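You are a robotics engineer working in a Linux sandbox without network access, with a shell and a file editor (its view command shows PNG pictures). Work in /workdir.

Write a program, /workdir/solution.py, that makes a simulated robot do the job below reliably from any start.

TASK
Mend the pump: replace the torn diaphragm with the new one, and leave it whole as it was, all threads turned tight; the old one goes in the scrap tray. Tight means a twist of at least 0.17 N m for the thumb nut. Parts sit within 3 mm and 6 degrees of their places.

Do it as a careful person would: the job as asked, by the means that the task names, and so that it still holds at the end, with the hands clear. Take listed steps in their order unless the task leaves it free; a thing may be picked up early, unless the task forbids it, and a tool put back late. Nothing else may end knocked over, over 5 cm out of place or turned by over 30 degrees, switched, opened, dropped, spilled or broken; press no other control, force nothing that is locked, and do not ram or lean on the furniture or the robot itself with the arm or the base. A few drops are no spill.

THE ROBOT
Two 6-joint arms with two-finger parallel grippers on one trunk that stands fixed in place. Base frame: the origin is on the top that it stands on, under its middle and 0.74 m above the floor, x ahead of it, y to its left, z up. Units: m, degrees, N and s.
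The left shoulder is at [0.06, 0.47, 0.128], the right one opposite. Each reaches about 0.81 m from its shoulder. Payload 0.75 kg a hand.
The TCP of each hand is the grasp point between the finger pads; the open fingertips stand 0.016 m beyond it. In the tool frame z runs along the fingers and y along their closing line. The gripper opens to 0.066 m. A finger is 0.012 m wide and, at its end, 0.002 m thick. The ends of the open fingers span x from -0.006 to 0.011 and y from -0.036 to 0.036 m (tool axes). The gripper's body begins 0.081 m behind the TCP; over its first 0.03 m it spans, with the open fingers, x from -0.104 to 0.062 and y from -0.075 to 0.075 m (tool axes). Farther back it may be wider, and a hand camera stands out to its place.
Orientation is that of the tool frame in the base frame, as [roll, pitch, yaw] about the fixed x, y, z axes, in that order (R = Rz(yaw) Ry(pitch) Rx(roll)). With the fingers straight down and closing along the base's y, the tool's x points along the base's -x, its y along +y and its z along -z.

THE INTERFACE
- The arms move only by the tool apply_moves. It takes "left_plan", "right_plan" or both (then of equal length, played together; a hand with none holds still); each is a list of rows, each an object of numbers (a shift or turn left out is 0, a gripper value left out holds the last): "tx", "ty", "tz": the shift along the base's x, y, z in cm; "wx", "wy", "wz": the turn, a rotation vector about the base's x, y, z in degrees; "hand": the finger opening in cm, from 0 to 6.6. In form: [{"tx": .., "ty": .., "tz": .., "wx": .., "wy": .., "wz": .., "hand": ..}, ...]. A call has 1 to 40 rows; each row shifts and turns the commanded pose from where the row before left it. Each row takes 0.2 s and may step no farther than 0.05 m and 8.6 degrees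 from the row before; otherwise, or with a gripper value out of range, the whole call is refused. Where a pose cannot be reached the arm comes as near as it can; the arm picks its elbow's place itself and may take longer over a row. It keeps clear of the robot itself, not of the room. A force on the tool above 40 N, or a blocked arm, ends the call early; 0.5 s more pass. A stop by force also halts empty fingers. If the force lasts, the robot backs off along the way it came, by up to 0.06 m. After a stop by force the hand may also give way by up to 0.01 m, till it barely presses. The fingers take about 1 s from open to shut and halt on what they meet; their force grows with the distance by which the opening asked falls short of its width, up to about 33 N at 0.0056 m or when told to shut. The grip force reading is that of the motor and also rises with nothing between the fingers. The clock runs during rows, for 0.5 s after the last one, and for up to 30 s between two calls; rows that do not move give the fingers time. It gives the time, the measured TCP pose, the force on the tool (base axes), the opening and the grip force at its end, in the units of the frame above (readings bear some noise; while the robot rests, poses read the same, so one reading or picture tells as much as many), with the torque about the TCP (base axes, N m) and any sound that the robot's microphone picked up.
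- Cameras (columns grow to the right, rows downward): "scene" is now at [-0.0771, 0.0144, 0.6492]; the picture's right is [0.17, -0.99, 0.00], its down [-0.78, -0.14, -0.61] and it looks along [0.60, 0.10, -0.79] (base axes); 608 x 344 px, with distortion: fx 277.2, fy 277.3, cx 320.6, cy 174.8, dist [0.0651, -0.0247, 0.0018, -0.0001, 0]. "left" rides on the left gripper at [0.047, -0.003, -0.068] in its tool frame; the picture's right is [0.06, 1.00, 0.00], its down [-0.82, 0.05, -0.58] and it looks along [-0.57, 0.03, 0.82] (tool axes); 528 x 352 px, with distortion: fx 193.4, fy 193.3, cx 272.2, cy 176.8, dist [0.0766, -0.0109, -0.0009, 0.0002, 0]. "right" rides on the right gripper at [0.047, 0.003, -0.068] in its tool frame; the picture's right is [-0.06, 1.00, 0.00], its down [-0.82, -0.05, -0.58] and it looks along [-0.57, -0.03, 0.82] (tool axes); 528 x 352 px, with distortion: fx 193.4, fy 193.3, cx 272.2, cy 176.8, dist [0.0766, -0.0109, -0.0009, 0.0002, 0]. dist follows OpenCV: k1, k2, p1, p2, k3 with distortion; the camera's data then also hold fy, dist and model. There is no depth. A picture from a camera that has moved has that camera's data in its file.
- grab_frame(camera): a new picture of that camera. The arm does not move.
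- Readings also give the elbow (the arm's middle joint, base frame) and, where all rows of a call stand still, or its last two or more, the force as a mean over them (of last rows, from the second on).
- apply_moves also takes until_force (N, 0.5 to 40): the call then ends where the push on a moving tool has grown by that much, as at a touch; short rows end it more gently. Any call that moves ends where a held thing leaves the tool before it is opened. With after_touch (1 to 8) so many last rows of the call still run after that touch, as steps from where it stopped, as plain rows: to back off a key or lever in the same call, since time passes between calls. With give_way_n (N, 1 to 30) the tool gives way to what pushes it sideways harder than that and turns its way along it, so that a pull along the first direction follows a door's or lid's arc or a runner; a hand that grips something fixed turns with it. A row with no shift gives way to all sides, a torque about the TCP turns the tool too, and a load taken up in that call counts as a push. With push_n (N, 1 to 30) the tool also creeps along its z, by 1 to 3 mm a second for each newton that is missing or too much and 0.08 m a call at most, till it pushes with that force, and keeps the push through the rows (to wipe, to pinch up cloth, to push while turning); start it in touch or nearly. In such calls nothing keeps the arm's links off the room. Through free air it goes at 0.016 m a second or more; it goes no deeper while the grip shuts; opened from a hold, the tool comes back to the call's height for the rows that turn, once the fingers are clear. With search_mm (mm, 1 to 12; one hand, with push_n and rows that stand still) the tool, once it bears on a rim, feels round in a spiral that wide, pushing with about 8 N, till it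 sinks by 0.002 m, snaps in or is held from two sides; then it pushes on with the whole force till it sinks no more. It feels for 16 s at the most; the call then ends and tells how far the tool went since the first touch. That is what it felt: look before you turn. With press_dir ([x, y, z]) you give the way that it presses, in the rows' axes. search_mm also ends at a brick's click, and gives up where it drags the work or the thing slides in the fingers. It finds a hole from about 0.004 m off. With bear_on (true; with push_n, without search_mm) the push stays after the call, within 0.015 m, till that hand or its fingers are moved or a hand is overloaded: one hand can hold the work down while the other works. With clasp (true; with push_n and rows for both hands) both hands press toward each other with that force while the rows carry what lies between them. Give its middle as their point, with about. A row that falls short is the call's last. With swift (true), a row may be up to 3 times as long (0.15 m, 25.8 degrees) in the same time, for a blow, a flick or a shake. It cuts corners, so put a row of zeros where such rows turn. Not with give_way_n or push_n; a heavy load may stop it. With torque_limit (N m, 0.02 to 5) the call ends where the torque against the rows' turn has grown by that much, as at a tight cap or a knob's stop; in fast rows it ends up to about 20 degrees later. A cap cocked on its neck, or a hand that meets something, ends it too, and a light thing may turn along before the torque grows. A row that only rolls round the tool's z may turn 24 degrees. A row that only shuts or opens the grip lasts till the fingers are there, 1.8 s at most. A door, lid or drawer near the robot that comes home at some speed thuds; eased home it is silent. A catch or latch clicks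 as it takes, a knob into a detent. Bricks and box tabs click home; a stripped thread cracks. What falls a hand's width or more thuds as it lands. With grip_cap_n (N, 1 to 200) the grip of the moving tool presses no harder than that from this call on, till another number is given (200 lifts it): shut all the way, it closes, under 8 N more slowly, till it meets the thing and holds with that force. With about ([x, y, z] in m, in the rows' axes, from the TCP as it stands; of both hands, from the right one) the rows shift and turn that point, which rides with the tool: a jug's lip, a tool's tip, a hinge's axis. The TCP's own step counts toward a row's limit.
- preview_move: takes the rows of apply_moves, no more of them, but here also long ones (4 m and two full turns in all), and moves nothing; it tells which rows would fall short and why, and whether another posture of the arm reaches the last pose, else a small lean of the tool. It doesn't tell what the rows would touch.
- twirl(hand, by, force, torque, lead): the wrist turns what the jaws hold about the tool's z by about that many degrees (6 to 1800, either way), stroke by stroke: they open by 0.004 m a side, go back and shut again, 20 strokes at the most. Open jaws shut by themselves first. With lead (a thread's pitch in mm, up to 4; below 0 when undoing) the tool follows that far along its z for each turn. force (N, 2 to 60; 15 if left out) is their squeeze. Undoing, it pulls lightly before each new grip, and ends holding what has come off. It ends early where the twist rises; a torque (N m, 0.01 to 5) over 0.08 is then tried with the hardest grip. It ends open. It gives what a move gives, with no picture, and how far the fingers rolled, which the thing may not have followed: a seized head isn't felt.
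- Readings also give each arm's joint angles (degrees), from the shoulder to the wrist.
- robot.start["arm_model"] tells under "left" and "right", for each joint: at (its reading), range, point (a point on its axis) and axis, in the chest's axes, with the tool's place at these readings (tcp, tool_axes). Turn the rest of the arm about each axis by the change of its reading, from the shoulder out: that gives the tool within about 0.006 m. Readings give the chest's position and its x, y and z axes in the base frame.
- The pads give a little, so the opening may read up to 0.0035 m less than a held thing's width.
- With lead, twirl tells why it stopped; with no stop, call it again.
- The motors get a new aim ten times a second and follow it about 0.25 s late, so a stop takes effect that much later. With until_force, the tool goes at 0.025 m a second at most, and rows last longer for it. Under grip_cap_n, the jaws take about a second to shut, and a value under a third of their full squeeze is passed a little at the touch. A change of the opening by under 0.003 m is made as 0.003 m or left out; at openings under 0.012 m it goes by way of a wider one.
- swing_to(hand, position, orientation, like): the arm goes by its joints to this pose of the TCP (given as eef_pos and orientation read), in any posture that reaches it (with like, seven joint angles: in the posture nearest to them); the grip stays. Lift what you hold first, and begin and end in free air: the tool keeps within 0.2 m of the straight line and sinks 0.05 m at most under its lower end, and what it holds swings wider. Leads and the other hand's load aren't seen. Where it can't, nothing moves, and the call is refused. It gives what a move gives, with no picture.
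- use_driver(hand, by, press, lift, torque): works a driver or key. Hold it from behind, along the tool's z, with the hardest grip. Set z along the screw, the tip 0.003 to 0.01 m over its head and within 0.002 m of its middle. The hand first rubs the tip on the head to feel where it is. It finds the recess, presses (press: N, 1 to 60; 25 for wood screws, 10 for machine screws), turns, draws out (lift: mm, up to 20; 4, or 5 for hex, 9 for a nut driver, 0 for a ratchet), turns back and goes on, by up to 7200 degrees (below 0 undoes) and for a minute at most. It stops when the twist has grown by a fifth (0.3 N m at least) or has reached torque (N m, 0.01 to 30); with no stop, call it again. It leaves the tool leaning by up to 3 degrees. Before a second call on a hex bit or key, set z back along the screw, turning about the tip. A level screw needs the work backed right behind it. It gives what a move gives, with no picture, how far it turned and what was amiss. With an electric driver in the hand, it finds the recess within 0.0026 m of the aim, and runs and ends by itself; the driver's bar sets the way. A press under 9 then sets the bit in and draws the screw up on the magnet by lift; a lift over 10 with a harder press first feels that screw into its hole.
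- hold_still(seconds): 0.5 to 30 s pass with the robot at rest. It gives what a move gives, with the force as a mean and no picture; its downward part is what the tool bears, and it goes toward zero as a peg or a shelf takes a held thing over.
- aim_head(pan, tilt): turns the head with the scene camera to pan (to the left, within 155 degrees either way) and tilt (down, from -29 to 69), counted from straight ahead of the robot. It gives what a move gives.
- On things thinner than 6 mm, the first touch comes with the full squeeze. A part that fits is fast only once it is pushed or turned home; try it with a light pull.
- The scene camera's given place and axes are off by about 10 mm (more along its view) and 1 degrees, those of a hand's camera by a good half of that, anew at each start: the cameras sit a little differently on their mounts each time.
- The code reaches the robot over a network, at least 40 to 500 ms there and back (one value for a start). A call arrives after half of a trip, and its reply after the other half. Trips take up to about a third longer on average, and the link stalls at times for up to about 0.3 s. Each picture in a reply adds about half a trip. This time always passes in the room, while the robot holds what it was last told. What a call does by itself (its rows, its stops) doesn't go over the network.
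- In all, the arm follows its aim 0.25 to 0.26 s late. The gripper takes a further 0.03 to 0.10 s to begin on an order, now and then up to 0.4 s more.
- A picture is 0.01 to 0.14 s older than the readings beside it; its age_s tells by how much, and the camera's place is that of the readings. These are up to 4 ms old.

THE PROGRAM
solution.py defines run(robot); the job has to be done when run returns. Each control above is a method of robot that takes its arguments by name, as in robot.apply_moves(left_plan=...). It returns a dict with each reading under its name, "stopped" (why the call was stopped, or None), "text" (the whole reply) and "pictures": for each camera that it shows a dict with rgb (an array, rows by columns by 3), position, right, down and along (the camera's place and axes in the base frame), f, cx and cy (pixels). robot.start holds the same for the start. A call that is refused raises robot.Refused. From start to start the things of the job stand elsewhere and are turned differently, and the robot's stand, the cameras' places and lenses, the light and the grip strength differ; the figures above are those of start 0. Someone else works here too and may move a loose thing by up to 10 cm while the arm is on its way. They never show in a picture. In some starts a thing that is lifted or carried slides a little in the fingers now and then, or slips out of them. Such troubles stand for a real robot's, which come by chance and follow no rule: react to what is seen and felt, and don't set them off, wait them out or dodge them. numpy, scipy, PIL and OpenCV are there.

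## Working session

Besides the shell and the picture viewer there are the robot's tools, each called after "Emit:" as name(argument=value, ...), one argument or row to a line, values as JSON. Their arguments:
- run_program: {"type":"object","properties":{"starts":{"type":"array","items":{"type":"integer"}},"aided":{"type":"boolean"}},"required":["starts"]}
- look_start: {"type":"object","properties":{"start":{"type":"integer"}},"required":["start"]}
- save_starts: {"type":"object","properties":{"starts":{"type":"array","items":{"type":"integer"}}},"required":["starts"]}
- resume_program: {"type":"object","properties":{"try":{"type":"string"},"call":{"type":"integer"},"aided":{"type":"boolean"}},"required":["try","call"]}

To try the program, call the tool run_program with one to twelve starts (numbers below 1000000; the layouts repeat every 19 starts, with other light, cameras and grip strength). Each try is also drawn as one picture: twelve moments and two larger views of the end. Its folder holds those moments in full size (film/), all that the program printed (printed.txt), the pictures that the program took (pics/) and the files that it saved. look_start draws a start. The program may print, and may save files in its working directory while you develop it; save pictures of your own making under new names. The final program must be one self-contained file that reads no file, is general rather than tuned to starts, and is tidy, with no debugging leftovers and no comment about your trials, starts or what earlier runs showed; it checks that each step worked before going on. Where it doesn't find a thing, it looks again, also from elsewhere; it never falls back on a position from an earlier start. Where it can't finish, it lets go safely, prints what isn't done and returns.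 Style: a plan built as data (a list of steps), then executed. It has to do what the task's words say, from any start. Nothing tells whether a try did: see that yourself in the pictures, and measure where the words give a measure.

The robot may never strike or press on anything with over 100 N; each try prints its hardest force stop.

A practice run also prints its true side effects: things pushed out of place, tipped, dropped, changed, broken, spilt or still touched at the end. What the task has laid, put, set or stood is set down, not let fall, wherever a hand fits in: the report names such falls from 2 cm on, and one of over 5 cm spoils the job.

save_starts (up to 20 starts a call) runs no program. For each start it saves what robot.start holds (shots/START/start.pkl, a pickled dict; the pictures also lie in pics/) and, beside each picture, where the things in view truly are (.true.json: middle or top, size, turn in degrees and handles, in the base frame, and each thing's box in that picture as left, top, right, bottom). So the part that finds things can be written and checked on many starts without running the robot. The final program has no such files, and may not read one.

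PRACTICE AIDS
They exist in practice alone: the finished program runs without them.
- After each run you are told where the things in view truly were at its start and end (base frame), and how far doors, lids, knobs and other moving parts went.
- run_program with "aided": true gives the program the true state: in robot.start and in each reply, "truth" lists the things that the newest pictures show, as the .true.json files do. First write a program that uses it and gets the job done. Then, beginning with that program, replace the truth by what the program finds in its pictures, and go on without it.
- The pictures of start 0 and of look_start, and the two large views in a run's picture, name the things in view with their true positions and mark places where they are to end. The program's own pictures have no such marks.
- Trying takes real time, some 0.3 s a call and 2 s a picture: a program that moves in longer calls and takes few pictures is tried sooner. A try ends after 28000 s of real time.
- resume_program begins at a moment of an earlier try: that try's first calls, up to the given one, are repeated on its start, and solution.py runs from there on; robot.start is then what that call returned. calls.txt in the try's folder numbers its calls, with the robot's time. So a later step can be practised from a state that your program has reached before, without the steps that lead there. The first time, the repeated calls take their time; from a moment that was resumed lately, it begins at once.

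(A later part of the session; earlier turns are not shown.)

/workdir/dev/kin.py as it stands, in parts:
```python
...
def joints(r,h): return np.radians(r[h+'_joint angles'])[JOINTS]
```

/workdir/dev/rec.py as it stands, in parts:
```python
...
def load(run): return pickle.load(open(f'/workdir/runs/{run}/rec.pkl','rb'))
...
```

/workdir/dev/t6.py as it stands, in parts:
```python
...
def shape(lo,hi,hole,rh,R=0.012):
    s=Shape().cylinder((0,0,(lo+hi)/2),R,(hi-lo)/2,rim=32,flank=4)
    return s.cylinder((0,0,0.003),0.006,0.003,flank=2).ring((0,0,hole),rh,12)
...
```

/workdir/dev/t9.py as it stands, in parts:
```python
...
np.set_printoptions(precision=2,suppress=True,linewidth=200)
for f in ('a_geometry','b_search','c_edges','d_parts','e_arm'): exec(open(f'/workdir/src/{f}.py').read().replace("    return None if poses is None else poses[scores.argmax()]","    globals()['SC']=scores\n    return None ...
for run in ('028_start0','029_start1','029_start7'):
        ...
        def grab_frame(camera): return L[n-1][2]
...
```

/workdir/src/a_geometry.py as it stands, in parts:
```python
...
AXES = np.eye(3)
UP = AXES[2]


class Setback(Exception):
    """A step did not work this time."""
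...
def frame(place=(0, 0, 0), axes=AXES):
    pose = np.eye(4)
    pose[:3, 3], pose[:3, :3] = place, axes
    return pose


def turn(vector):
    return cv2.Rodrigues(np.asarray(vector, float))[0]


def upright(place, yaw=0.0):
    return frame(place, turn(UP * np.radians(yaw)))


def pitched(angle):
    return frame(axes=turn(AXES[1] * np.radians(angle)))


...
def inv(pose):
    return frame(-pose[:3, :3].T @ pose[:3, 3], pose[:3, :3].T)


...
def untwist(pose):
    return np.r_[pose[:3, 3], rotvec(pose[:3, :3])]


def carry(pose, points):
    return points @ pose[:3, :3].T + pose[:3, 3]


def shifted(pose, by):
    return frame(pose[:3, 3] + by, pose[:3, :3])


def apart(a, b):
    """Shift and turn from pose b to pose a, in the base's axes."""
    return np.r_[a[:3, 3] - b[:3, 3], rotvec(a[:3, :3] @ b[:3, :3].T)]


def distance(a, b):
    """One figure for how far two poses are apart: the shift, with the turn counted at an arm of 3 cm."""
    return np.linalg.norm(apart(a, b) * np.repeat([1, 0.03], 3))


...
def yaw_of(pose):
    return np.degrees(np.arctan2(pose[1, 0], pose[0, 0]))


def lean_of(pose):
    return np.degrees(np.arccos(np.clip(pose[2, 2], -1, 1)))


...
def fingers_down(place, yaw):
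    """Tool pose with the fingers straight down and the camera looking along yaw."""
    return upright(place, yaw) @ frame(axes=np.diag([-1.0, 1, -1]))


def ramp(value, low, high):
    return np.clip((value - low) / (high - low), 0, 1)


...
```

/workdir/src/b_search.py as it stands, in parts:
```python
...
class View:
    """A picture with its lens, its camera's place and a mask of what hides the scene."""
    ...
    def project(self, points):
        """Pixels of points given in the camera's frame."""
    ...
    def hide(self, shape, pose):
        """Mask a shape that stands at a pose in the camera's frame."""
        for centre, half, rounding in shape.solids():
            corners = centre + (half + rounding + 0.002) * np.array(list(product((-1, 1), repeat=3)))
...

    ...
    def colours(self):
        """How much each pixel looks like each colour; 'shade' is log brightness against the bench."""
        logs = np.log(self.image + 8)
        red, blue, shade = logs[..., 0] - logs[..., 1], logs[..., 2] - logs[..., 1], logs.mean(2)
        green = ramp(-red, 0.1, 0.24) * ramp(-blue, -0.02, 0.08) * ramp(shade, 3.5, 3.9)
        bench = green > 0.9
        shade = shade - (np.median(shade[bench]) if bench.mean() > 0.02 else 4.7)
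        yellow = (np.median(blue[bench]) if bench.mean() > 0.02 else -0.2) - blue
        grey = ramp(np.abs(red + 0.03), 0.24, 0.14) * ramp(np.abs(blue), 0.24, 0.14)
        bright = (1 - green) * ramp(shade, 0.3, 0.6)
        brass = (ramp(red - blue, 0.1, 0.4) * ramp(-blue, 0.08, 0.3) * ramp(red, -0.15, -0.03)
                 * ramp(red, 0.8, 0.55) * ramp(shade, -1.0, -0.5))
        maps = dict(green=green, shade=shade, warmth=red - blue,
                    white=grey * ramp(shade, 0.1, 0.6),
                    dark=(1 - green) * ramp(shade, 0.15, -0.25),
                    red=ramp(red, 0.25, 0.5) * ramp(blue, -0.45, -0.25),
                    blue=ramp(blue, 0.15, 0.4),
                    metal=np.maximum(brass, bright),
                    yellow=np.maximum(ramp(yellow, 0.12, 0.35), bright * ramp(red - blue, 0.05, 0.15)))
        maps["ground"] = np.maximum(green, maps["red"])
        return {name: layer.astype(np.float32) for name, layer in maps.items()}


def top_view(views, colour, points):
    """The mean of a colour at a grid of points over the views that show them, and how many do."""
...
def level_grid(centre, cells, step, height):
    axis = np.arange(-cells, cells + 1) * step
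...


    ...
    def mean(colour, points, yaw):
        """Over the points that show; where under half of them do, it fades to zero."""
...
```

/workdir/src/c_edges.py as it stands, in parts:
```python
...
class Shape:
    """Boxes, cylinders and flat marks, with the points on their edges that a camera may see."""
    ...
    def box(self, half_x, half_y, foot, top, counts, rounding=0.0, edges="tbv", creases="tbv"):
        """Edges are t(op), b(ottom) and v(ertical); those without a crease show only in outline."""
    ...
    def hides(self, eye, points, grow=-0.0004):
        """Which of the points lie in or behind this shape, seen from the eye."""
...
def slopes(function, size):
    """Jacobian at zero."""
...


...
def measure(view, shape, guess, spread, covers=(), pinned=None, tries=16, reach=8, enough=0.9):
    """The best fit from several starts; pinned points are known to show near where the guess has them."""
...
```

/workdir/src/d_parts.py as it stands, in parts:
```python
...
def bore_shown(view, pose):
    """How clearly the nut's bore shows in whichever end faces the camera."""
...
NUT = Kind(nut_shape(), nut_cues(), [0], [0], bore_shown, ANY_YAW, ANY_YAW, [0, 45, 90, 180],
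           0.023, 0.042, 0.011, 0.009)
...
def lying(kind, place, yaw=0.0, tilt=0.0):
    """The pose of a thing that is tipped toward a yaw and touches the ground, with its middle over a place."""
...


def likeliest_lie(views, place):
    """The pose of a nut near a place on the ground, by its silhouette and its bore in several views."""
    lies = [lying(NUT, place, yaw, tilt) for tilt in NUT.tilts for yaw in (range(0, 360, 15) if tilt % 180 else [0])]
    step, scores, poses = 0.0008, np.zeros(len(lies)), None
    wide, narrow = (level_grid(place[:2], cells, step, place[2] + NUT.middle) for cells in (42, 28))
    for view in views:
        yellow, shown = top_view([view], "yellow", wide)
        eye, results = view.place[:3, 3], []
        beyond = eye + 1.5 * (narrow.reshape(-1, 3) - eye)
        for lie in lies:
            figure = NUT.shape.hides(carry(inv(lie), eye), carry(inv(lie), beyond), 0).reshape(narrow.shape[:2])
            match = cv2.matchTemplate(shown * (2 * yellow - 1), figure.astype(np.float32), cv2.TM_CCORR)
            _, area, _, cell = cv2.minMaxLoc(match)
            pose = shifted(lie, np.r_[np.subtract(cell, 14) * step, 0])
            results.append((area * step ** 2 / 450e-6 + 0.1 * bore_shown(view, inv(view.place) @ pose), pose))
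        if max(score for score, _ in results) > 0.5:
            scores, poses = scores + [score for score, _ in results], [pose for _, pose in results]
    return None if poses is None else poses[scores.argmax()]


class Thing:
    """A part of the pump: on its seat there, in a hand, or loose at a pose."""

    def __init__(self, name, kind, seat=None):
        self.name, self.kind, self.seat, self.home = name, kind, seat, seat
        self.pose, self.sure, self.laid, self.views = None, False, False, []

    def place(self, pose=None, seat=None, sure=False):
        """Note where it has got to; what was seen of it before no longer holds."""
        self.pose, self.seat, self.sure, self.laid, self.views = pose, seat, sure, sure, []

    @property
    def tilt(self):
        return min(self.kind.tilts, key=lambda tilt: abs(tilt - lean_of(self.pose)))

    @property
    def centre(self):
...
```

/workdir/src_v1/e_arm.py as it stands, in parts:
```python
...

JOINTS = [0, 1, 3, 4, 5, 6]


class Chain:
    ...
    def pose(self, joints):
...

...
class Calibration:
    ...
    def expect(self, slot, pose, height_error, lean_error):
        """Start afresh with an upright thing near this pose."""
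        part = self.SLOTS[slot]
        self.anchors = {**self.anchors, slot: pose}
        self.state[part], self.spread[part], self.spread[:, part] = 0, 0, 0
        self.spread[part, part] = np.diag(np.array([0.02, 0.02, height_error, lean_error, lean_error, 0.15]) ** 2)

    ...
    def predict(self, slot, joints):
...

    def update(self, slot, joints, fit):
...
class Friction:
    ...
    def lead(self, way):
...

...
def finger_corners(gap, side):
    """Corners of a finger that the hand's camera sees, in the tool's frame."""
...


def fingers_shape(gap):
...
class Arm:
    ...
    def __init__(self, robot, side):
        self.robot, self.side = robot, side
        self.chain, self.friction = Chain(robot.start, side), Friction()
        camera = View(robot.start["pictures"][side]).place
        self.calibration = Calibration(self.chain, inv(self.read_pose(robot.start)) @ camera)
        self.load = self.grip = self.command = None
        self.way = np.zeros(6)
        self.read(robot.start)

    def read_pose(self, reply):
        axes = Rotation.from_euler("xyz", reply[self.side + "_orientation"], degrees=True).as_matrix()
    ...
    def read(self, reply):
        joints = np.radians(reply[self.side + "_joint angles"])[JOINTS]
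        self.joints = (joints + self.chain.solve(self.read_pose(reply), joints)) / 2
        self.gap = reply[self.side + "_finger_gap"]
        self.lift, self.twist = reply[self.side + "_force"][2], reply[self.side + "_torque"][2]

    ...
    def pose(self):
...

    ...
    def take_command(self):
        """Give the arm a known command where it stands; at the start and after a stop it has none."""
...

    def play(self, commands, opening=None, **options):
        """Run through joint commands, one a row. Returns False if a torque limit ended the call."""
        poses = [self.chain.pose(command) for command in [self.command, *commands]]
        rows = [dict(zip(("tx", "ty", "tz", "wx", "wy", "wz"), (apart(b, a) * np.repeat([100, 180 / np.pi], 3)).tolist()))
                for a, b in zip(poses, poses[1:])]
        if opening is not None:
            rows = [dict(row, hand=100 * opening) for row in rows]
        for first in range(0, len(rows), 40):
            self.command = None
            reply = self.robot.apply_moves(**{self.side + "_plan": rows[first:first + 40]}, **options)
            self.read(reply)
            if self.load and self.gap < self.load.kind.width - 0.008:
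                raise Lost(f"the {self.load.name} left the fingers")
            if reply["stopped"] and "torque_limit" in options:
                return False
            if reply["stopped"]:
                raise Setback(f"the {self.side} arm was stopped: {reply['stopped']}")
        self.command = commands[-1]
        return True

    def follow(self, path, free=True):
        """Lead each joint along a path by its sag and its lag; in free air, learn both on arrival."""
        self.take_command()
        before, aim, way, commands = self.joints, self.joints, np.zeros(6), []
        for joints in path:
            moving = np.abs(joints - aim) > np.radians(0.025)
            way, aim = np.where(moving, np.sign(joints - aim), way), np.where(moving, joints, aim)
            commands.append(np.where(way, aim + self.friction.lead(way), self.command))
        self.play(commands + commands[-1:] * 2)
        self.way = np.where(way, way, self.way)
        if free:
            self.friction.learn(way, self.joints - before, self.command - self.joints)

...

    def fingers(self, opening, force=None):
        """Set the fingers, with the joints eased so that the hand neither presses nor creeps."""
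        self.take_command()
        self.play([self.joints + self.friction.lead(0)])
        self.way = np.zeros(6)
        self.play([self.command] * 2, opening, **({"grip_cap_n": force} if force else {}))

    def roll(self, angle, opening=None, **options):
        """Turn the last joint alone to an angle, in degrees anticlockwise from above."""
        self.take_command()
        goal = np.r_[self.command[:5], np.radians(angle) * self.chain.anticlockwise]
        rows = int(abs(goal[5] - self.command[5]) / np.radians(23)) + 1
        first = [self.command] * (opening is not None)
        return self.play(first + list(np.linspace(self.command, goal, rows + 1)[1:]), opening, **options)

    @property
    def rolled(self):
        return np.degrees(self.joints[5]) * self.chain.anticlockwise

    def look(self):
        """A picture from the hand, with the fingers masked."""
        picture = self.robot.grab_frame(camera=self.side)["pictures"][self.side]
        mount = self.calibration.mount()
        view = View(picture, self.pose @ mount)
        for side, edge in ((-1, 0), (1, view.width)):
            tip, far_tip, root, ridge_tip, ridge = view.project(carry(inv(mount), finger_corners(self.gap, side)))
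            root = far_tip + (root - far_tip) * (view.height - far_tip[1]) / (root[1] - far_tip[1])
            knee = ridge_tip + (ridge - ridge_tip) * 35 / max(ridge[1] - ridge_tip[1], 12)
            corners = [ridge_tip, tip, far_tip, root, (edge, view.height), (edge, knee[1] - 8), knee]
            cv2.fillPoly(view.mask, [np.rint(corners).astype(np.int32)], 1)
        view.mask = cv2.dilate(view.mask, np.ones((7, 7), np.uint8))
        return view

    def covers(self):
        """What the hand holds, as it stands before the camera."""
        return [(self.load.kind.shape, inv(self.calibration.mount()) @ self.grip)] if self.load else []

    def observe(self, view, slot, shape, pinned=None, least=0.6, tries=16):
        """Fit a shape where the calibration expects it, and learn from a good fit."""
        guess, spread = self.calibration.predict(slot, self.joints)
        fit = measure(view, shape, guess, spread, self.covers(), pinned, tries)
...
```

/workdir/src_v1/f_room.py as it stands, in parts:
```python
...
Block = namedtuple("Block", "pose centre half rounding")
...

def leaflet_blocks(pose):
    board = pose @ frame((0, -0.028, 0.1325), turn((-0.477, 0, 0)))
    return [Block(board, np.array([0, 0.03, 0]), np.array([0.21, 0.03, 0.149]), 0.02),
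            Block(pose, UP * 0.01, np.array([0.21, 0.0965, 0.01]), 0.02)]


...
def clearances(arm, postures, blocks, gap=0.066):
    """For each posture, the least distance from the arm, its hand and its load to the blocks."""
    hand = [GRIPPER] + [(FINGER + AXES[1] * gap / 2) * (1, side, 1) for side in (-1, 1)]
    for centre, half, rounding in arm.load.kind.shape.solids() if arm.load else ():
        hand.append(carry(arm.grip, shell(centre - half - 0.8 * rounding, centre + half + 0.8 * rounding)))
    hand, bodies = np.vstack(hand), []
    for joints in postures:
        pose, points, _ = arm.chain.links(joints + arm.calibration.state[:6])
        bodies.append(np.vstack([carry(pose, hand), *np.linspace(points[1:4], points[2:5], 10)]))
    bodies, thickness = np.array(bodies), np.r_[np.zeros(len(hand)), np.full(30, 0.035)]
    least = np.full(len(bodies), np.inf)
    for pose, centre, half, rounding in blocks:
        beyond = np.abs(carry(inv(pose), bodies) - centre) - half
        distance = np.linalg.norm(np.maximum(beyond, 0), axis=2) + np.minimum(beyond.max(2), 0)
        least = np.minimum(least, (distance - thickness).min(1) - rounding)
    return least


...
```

```bash
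cd /workdir; python - <<'E'
import re
def sub(f,a,b,n=1):
    s=open(f).read(); assert s.count(a)>=1,(f,a); assert n is None or s.count(a)==n,(f,a,s.count(a)); open(f,'w').write(s.replace(a,b))
f='src/a_geometry.py'
sub(f,'''UP = AXES[2]
''','''UP = AXES[2]
DOWNWARD = np.diag([-1.0, 1, -1, 1])
''')
sub(f,"upright(place, yaw) @ frame(axes=np.diag([-1.0, 1, -1]))","upright(place, yaw) @ DOWNWARD")
f='src/b_search.py'
sub(f,'''        maps = dict(green=green, shade=shade, warmth=red - blue,
''','''        glare = ramp(self.image[..., :2].min(2), 215, 245) * ramp(-blue, 0, 0.02)
        maps = dict(green=green, shade=shade,
''')
sub(f,"yellow=np.maximum(ramp(yellow, 0.12, 0.35), bright * ramp(red - blue, 0.05, 0.15)))","yellow=np.max([ramp(yellow, 0.12, 0.35), bright * ramp(red - blue, 0.05, 0.15), glare], 0))")
f='src/d_parts.py'
s=open(f).read()
s=s[:s.index('def likeliest_lie')]+'''def likeliest_lie(views, place):
    """The pose of a nut near a place on the ground, by its silhouette and its bore in several views."""
    lies = [lying(NUT, place, yaw, tilt) for tilt in NUT.tilts for yaw in (range(0, 360, 15) if tilt % 180 else [0])]
    step, scores, poses = 0.0008, np.r_[0.02, np.zeros(len(lies) - 1)], lies
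    wide, narrow = (level_grid(place[:2], cells, step, place[2] + NUT.middle) for cells in (42, 28))
    for view in views:
        yellow, shown = top_view([view], "yellow", wide)
        eye, areas, poses = view.place[:3, 3], [], []
        beyond = eye + 1.5 * (narrow.reshape(-1, 3) - eye)
        for lie in lies:
            figure = NUT.shape.hides(carry(inv(lie), eye), carry(inv(lie), beyond), 0).reshape(narrow.shape[:2])
            match = cv2.matchTemplate(shown * (2 * yellow - 1), figure.astype(np.float32), cv2.TM_CCORR)
            _, area, _, cell = cv2.minMaxLoc(match)
            areas.append(area * step ** 2)
            poses.append(shifted(lie, np.r_[np.subtract(cell, 14) * step, 0]))
        bores = np.array([bore_shown(view, inv(view.place) @ pose) for pose in poses])
        scores += (np.array(areas) / max(*areas, 300e-6) + 0.2 * bores) * shown[24:-24, 24:-24].mean() ** 4
    return poses[scores.argmax()]


def tilt_of(kind, pose):
    """The way of lying that is nearest to a pose."""
    return min(kind.tilts, key=lambda tilt: abs(tilt - lean_of(pose)))


class Thing:
    """A part of the pump: on a seat there, in a hand, loose at a pose, or astray since it was at that pose."""

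    def __init__(self, name, kind, home):
        self.name, self.kind, self.home = name, kind, home
        self.place(seat=home)

    def place(self, pose=None, seat=None, laid=False, astray=False):
        """Note where it has got to. What is laid is known to stand upright on level ground."""
        self.pose, self.seat, self.laid, self.astray, self.views = pose, seat, laid, astray, []
'''
open(f,'w').write(s)

f='src/e_arm.py'
sub(f,'''        """Start afresh with an upright thing near this pose."""
        part = self.SLOTS[slot]
''','''        """Start afresh with a thing near this pose."""
        part, axes = self.SLOTS[slot], np.kron(np.eye(2), pose[:3, :3])
        errors = np.array([0.02, 0.02, height_error, lean_error, lean_error, 0.15])
''')
sub(f,"np.diag(np.array([0.02, 0.02, height_error, lean_error, lean_error, 0.15]) ** 2)","axes.T @ np.diag(errors ** 2) @ axes")
sub(f,'''        self.load = self.grip = self.command = None
        self.way = np.zeros(6)
        self.read(robot.start)
''','''        self.load = self.grip = self.command = None
        self.way, self.grip_seen, self.finger_quality = np.zeros(6), False, 0.92
        self.read(robot.start)
        self.find_fingers(robot.start["pictures"][side])
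''')
s=open(f).read()
a=s.index('    def play('); b=s.index('    def follow(')
s=s[:a]+'''    def play(self, commands, opening=None, wait=0, **options):
        """Run through joint commands, one a row; the fingers move after some. False if a torque limit ended it."""
        poses = [self.chain.pose(command) for command in [self.command, *commands]]
        steps = [apart(b, a) * np.repeat([100, 180 / np.pi], 3) for a, b in zip(poses, poses[1:])]
        rows = [dict(zip(("tx", "ty", "tz", "wx", "wy", "wz"), step.tolist())) for step in steps]
        if opening is not None:
            rows[wait:] = [dict(row, hand=100 * opening) for row in rows[wait:]]
        for first in range(0, len(rows), 40):
            self.command = None
            reply = self.robot.apply_moves(**{self.side + "_plan": rows[first:first + 40]}, **options)
            self.read(reply)
            if self.load and (self.gap < self.load.kind.width - 0.008 or "left the tool" in reply["text"]):
                lost, self.load = self.load, None
                lost.place(self.pose @ self.grip, astray=True)
                raise Setback(f"the {lost.name} slipped out of the fingers")
            if reply["stopped"] and "torque_limit" in options:
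                return False
            if reply["stopped"]:
                raise Setback(f"the {self.side} arm was stopped: {reply['stopped']}")
        self.command = commands[-1]
        return True

'''+s[b:]
a=s.index('    def fingers(')
s=s[:a]+'''    def fingers(self, opening, force=None):
        """Set the fingers, with the joints eased first so that the hand neither presses nor creeps."""
        self.take_command()
        self.way = np.zeros(6)
        self.play([self.joints + self.friction.lead(0)] * 4, opening, 2, **({"grip_cap_n": force} if force else {}))

    def roll(self, by, **options):
        """Turn the last joint's command alone, by degrees anticlockwise from above."""
        self.take_command()
        goal = self.command + np.eye(6)[5] * np.radians(by) * self.chain.anticlockwise
        return self.play(np.linspace(self.command, goal, int(abs(by) / 23) + 2)[1:], **options)

    @property
    def rolled(self):
        return np.degrees(self.joints[5]) * self.chain.anticlockwise

    def twist(self):
        """The torque on the hand about the upright, as the mean of a few readings."""
        return np.mean([self.robot.hold_still(seconds=0.5)[self.side + "_torque"][2] for _ in range(3)])

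    def find_fingers(self, picture):
        """Learn how the camera sits against the fingers; each picture that fails lowers the demand on the next."""
        if self.finger_quality and not self.load:
            fit = self.observe(View(picture), None, fingers_shape(self.gap), self.finger_quality,
                               tries=24, reach=24, enough=2)
            self.finger_quality = None if fit else self.finger_quality - 0.04

    def look(self):
        """A picture from the hand, with the fingers masked."""
        picture = self.robot.grab_frame(camera=self.side)["pictures"][self.side]
        self.find_fingers(picture)
        mount = self.calibration.mount()
        view = View(picture, self.pose @ mount)
        for side, edge in ((-1, 0), (1, view.width)):
            tip, far_tip, root, ridge_tip, ridge = view.project(carry(inv(mount), finger_corners(self.gap, side)))
            root = far_tip + (root - far_tip) * (view.height - far_tip[1]) / (root[1] - far_tip[1])
            knee = ridge_tip + (ridge - ridge_tip) * 35 / max(ridge[1] - ridge_tip[1], 12)
            corners = [ridge_tip, tip, far_tip, root, (edge, view.height), (edge, knee[1] - 8), knee]
            cv2.fillPoly(view.mask, [np.rint(corners).astype(np.int32)], 1)
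        view.mask = cv2.dilate(view.mask, np.ones((7, 7), np.uint8))
        return view

    def covers(self):
        """What the hand holds, as it stands before the camera."""
        return [(self.load.kind.shape, inv(self.calibration.mount()) @ self.grip)] if self.load else []

    def observe(self, view, slot, shape, least=0.6, **options):
        """Fit a shape where the calibration expects it, and learn from a good fit."""
        fit = measure(view, shape, *self.calibration.predict(slot, self.joints), self.covers(), **options)
        if fit.quality < least:
            return None
        self.calibration.update(slot, self.joints, fit)
        return fit

    def hold(self, thing, pose):
        """Note that the pads have shut on a thing at this pose, which centres it and turns it square."""
        kind, grip = thing.kind, inv(self.pose) @ pose
        pitch = np.degrees(np.arctan2(grip[0, 2], grip[2, 2]))
        yaw = 180 * (pitch > 0) if kind is NUT else 90 * round(yaw_of(pitched(-pitch) @ grip) / 90)
        self.grip = frame(carry(grip, UP * kind.middle) * (1, 0, 1)) @ pitched(pitch) @ upright(-UP * kind.middle, yaw)
        self.load, self.grip_seen = thing, True
        thing.place()

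    def see_grip(self, view):
        """Measure how the load sits in the fingers, where it may have slid or swung. Returns by how much it has."""
        kind, grip, mount = self.load.kind, self.grip, self.calibration.mount()
        pivot, down, fits = frame(carry(grip, UP * kind.middle)), -self.pose[2, :3] * (1, 0, 1), []
        moves = slopes(lambda step: untwist(inv(grip) @ pivot @ twist(step) @ inv(pivot) @ grip), 6)
        for slide, swing, handicap in ((0, 0.015, 0), (0.007, 0.015, 0.06), (0.007, 0.25, 0.15)):
            spread = np.diag(np.square([0.001, 0.001, 0.001, 0.015, swing, 0.04]))
            spread[:3, :3] += np.outer(down, down) * slide ** 2
            guess = inv(mount) @ shifted(grip, down * slide)
            fit = measure(view, kind.shape, guess, moves @ spread @ moves.T, tries=24 if slide else 6)
            fits.append((fit.quality - handicap, fit))
            if fits[-1][0] > 0.72:
                break
        fit = max(fits, key=lambda scored: scored[0])[1]
        self.grip_seen = fit.quality > 0.55
        self.grip = mount @ fit.pose if self.grip_seen else grip
        return distance(self.grip, grip)

    def look_past_load(self):
        """A picture that checks the grip, and then has the load masked."""
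        view = self.look()
        self.see_grip(view)
        view.hide(*self.covers()[0])
        return view

    @property
    def holds_square(self):
        kind = self.load.kind
        slid = np.linalg.norm(carry(self.grip, UP * kind.middle) - (PAD_MIDDLE, 0, kind.depth))
        return self.grip_seen and slid < 0.008 and lean_of(DOWNWARD @ self.grip) < 9


'''
s=s.replace('''        self.lift, self.twist = reply[self.side + "_force"][2], reply[self.side + "_torque"][2]''','''        self.lift = reply[self.side + "_force"][2]''')
s=s.replace('''JOINTS = [0, 1, 3, 4, 5, 6]
''','''JOINTS = [0, 1, 3, 4, 5, 6]
PAD_MIDDLE = 0.002
''')
open(f,'w').write(s)

f='src/f_room.py'
sub(f,'''def leaflet_blocks(pose):
    board = pose @ frame((0, -0.028, 0.1325), turn((-0.477, 0, 0)))
    return [Block(board, np.array([0, 0.03, 0]), np.array([0.21, 0.03, 0.149]), 0.02),''','''BOARD = frame((0, -0.028, 0.1325), turn((-0.477, 0, 0)))
SHEET = Shape().box(0.21, 0.002, -0.149, 0.149, (0, 0, 0), edges="")


def leaflet_blocks(pose):
    return [Block(pose @ BOARD, np.array([0, 0.03, 0]), np.array([0.21, 0.03, 0.149]), 0.02),''')
sub(f,'''0.038)]


BOARD''','''0.038)]
BOARD''')
sub(f,'''        distance = np.linalg.norm(np.maximum(beyond, 0), axis=2) + np.minimum(beyond.max(2), 0)
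        least = np.minimum(least, (distance - thickness).min(1) - rounding)''','''        outside = np.linalg.norm(np.maximum(beyond, 0), axis=2) + np.minimum(beyond.max(2), 0)
        least = np.minimum(least, (outside - thickness).min(1) - rounding)''')
E
cd dev; sed -i 's/"    return None if poses is None else poses\[scores.argmax()\]"/"    return poses[scores.argmax()]"/; s/\\n    return None if poses is None else poses\[scores.argmax()\]/\\n    return poses[scores.argmax()]/' t9.py; python t9.py
```

```text
028_start0 241 true 0 blob 1.01 d6 other 0.06 (0, 0) [1.22 0.99 0.84 1.18] rev 0.82 0.05s
028_start0 502 true 90 blob 1.00 d6 other 0.10 (90, 135) [0.68 0.79 0.97 0.73] rev 0.77 0.05s
028_start0 502 true 0 blob 1.01 d9 other 0.08 (0, 0) [1.21 0.99 1.   0.97] rev 1.00 0.05s
028_start0 506 true 90 blob 1.01 d6 other 0.11 (90, 135) [0.87 0.94 1.02 0.91] rev 0.90 0.05s
028_start0 517 true 90 blob 1.01 d9 other 0.12 (90, 135) [0.9  0.95 1.08 0.9 ] rev 0.89 0.05s
028_start0 522 true 90 blob 1.01 d7 other 0.07 (90, 135) [0.79 0.89 1.12 0.84] rev 0.87 0.05s
028_start0 526 true 90 blob 1.01 d6 other 0.10 (90, 135) [0.88 0.92 1.   0.92] rev 0.90 0.05s
028_start0 531 true 90 blob 1.01 d7 other 0.08 (90, 135) [0.8  0.89 1.   0.85] rev 0.87 0.05s
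028_start0 535 true 90 blob 1.01 d6 other 0.11 (90, 135) [0.85 0.92 1.1  0.89] rev 0.91 0.05s
028_start0 535 true 0 blob 1.00 d5 other 0.11 (0, 0) [0.08 0.05 0.06 0.06] rev 0.05 0.05s
028_start0 545 true 90 blob 1.01 d9 other 0.12 (90, 135) [0.9  0.97 0.97 0.9 ] rev 0.90 0.05s
028_start0 550 true 90 blob 1.01 d7 other 0.08 (90, 135) [0.81 0.9  1.   0.86] rev 0.88 0.05s
028_start0 554 true 90 blob 1.01 d7 other 0.10 (90, 135) [0.87 0.91 1.11 0.91] rev 0.91 0.05s
028_start0 562 true 90 blob 1.01 d9 other 0.12 (45, 30) [0.88 0.94 0.94 0.89] rev 0.87 0.05s
028_start0 567 true 90 blob 1.01 d7 other 0.11 (90, 135) [0.81 0.89 1.   0.85] rev 0.87 0.05s
028_start0 571 true 90 blob 1.01 d6 other 0.11 (90, 135) [0.87 0.92 1.   0.91] rev 0.90 0.05s
028_start0 571 true 0 blob 0.85 d4 other 0.11 (0, 0) [0.05 0.03 0.03 0.03] rev 0.03 0.05s
028_start0 579 true 90 blob 1.01 d9 other 0.13 (90, 135) [0.86 0.93 0.99 0.87] rev 0.87 0.05s
028_start0 584 true 90 blob 1.01 d7 other 0.07 (90, 135) [0.78 0.89 1.02 0.83] rev 0.86 0.05s
028_start0 588 true 90 blob 1.01 d6 other 0.10 (90, 135) [0.87 0.92 1.   0.91] rev 0.90 0.05s
028_start0 596 true 90 blob 1.01 d9 other 0.12 (90, 135) [0.86 0.93 1.01 0.86] rev 0.86 0.05s
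029_start1 156 true 0 blob 1.01 d10 other 0.04 (0, 0) [1.22 0.99 0.9  1.15] rev 0.87 0.05s
029_start1 295 true 0 blob 1.01 d6 other 0.04 (0, 0) [0.53 0.43 0.44 0.52] rev 0.42 0.04s
029_start1 295 true 0 blob 1.01 d8 other 0.04 (0, 0) [1.21 0.99 0.89 1.2 ] rev 0.87 0.05s
029_start1 333 true 0 blob 1.01 d7 other 0.04 (0, 0) [1.   0.84 0.85 0.85] rev 0.84 0.05s
029_start7 153 true 0 blob 1.00 d0 other 0.16 (180, 0) [1.18 0.96 0.87 1.2 ] rev 0.85 0.05s
029_start7 302 true 0 blob 1.01 d3 other 0.04 (0, 0) [1.21 0.99 0.89 1.2 ] rev 0.86 0.05s
029_start7 388 true 0 blob 1.01 d2 other 0.06 (0, 0) [1.17 0.99 1.   0.96] rev 1.00 0.05s
029_start7 423 true 0 blob 0.94 d2 other 0.53 (0, 0) [1.22 1.   1.04 0.92] rev 0.99 0.05s
029_start7 430 true 0 blob 0.73 d5 other 0.82 (0, 0) [1.18 1.04 1.07 1.06] rev 1.02 0.05s
029_start7 552 true 0 blob 1.01 d2 other 0.10 (180, 0) [1.17 0.97 0.89 1.2 ] rev 0.84 0.05s
029_start7 556 true 0 blob 1.01 d0 other 0.32 (0, 0) [1.21 0.99 0.9  1.2 ] rev 0.88 0.05s
029_start7 563 true 0 blob 1.01 d2 other 0.25 (0, 0) [1.16 0.94 0.9  1.03] rev 0.86 0.05s
029_start7 563 true 0 blob 0.91 d7 other 0.37 (0, 0) [0.12 0.11 0.11 0.1 ] rev 0.10 0.05s
029_start7 684 true 0 blob 1.01 d2 other 0.05 (180, 0) [1.17 0.96 0.9  1.2 ] rev 0.85 0.04s
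029_start7 688 true 0 blob 1.01 d3 other 0.04 (0, 0) [1.22 0.98 0.88 1.18] rev 0.85 0.05s
029_start7 696 true 0 blob 1.01 d3 other 0.04 (0, 0) [1.11 0.9  0.86 0.95] rev 0.82 0.05s
```

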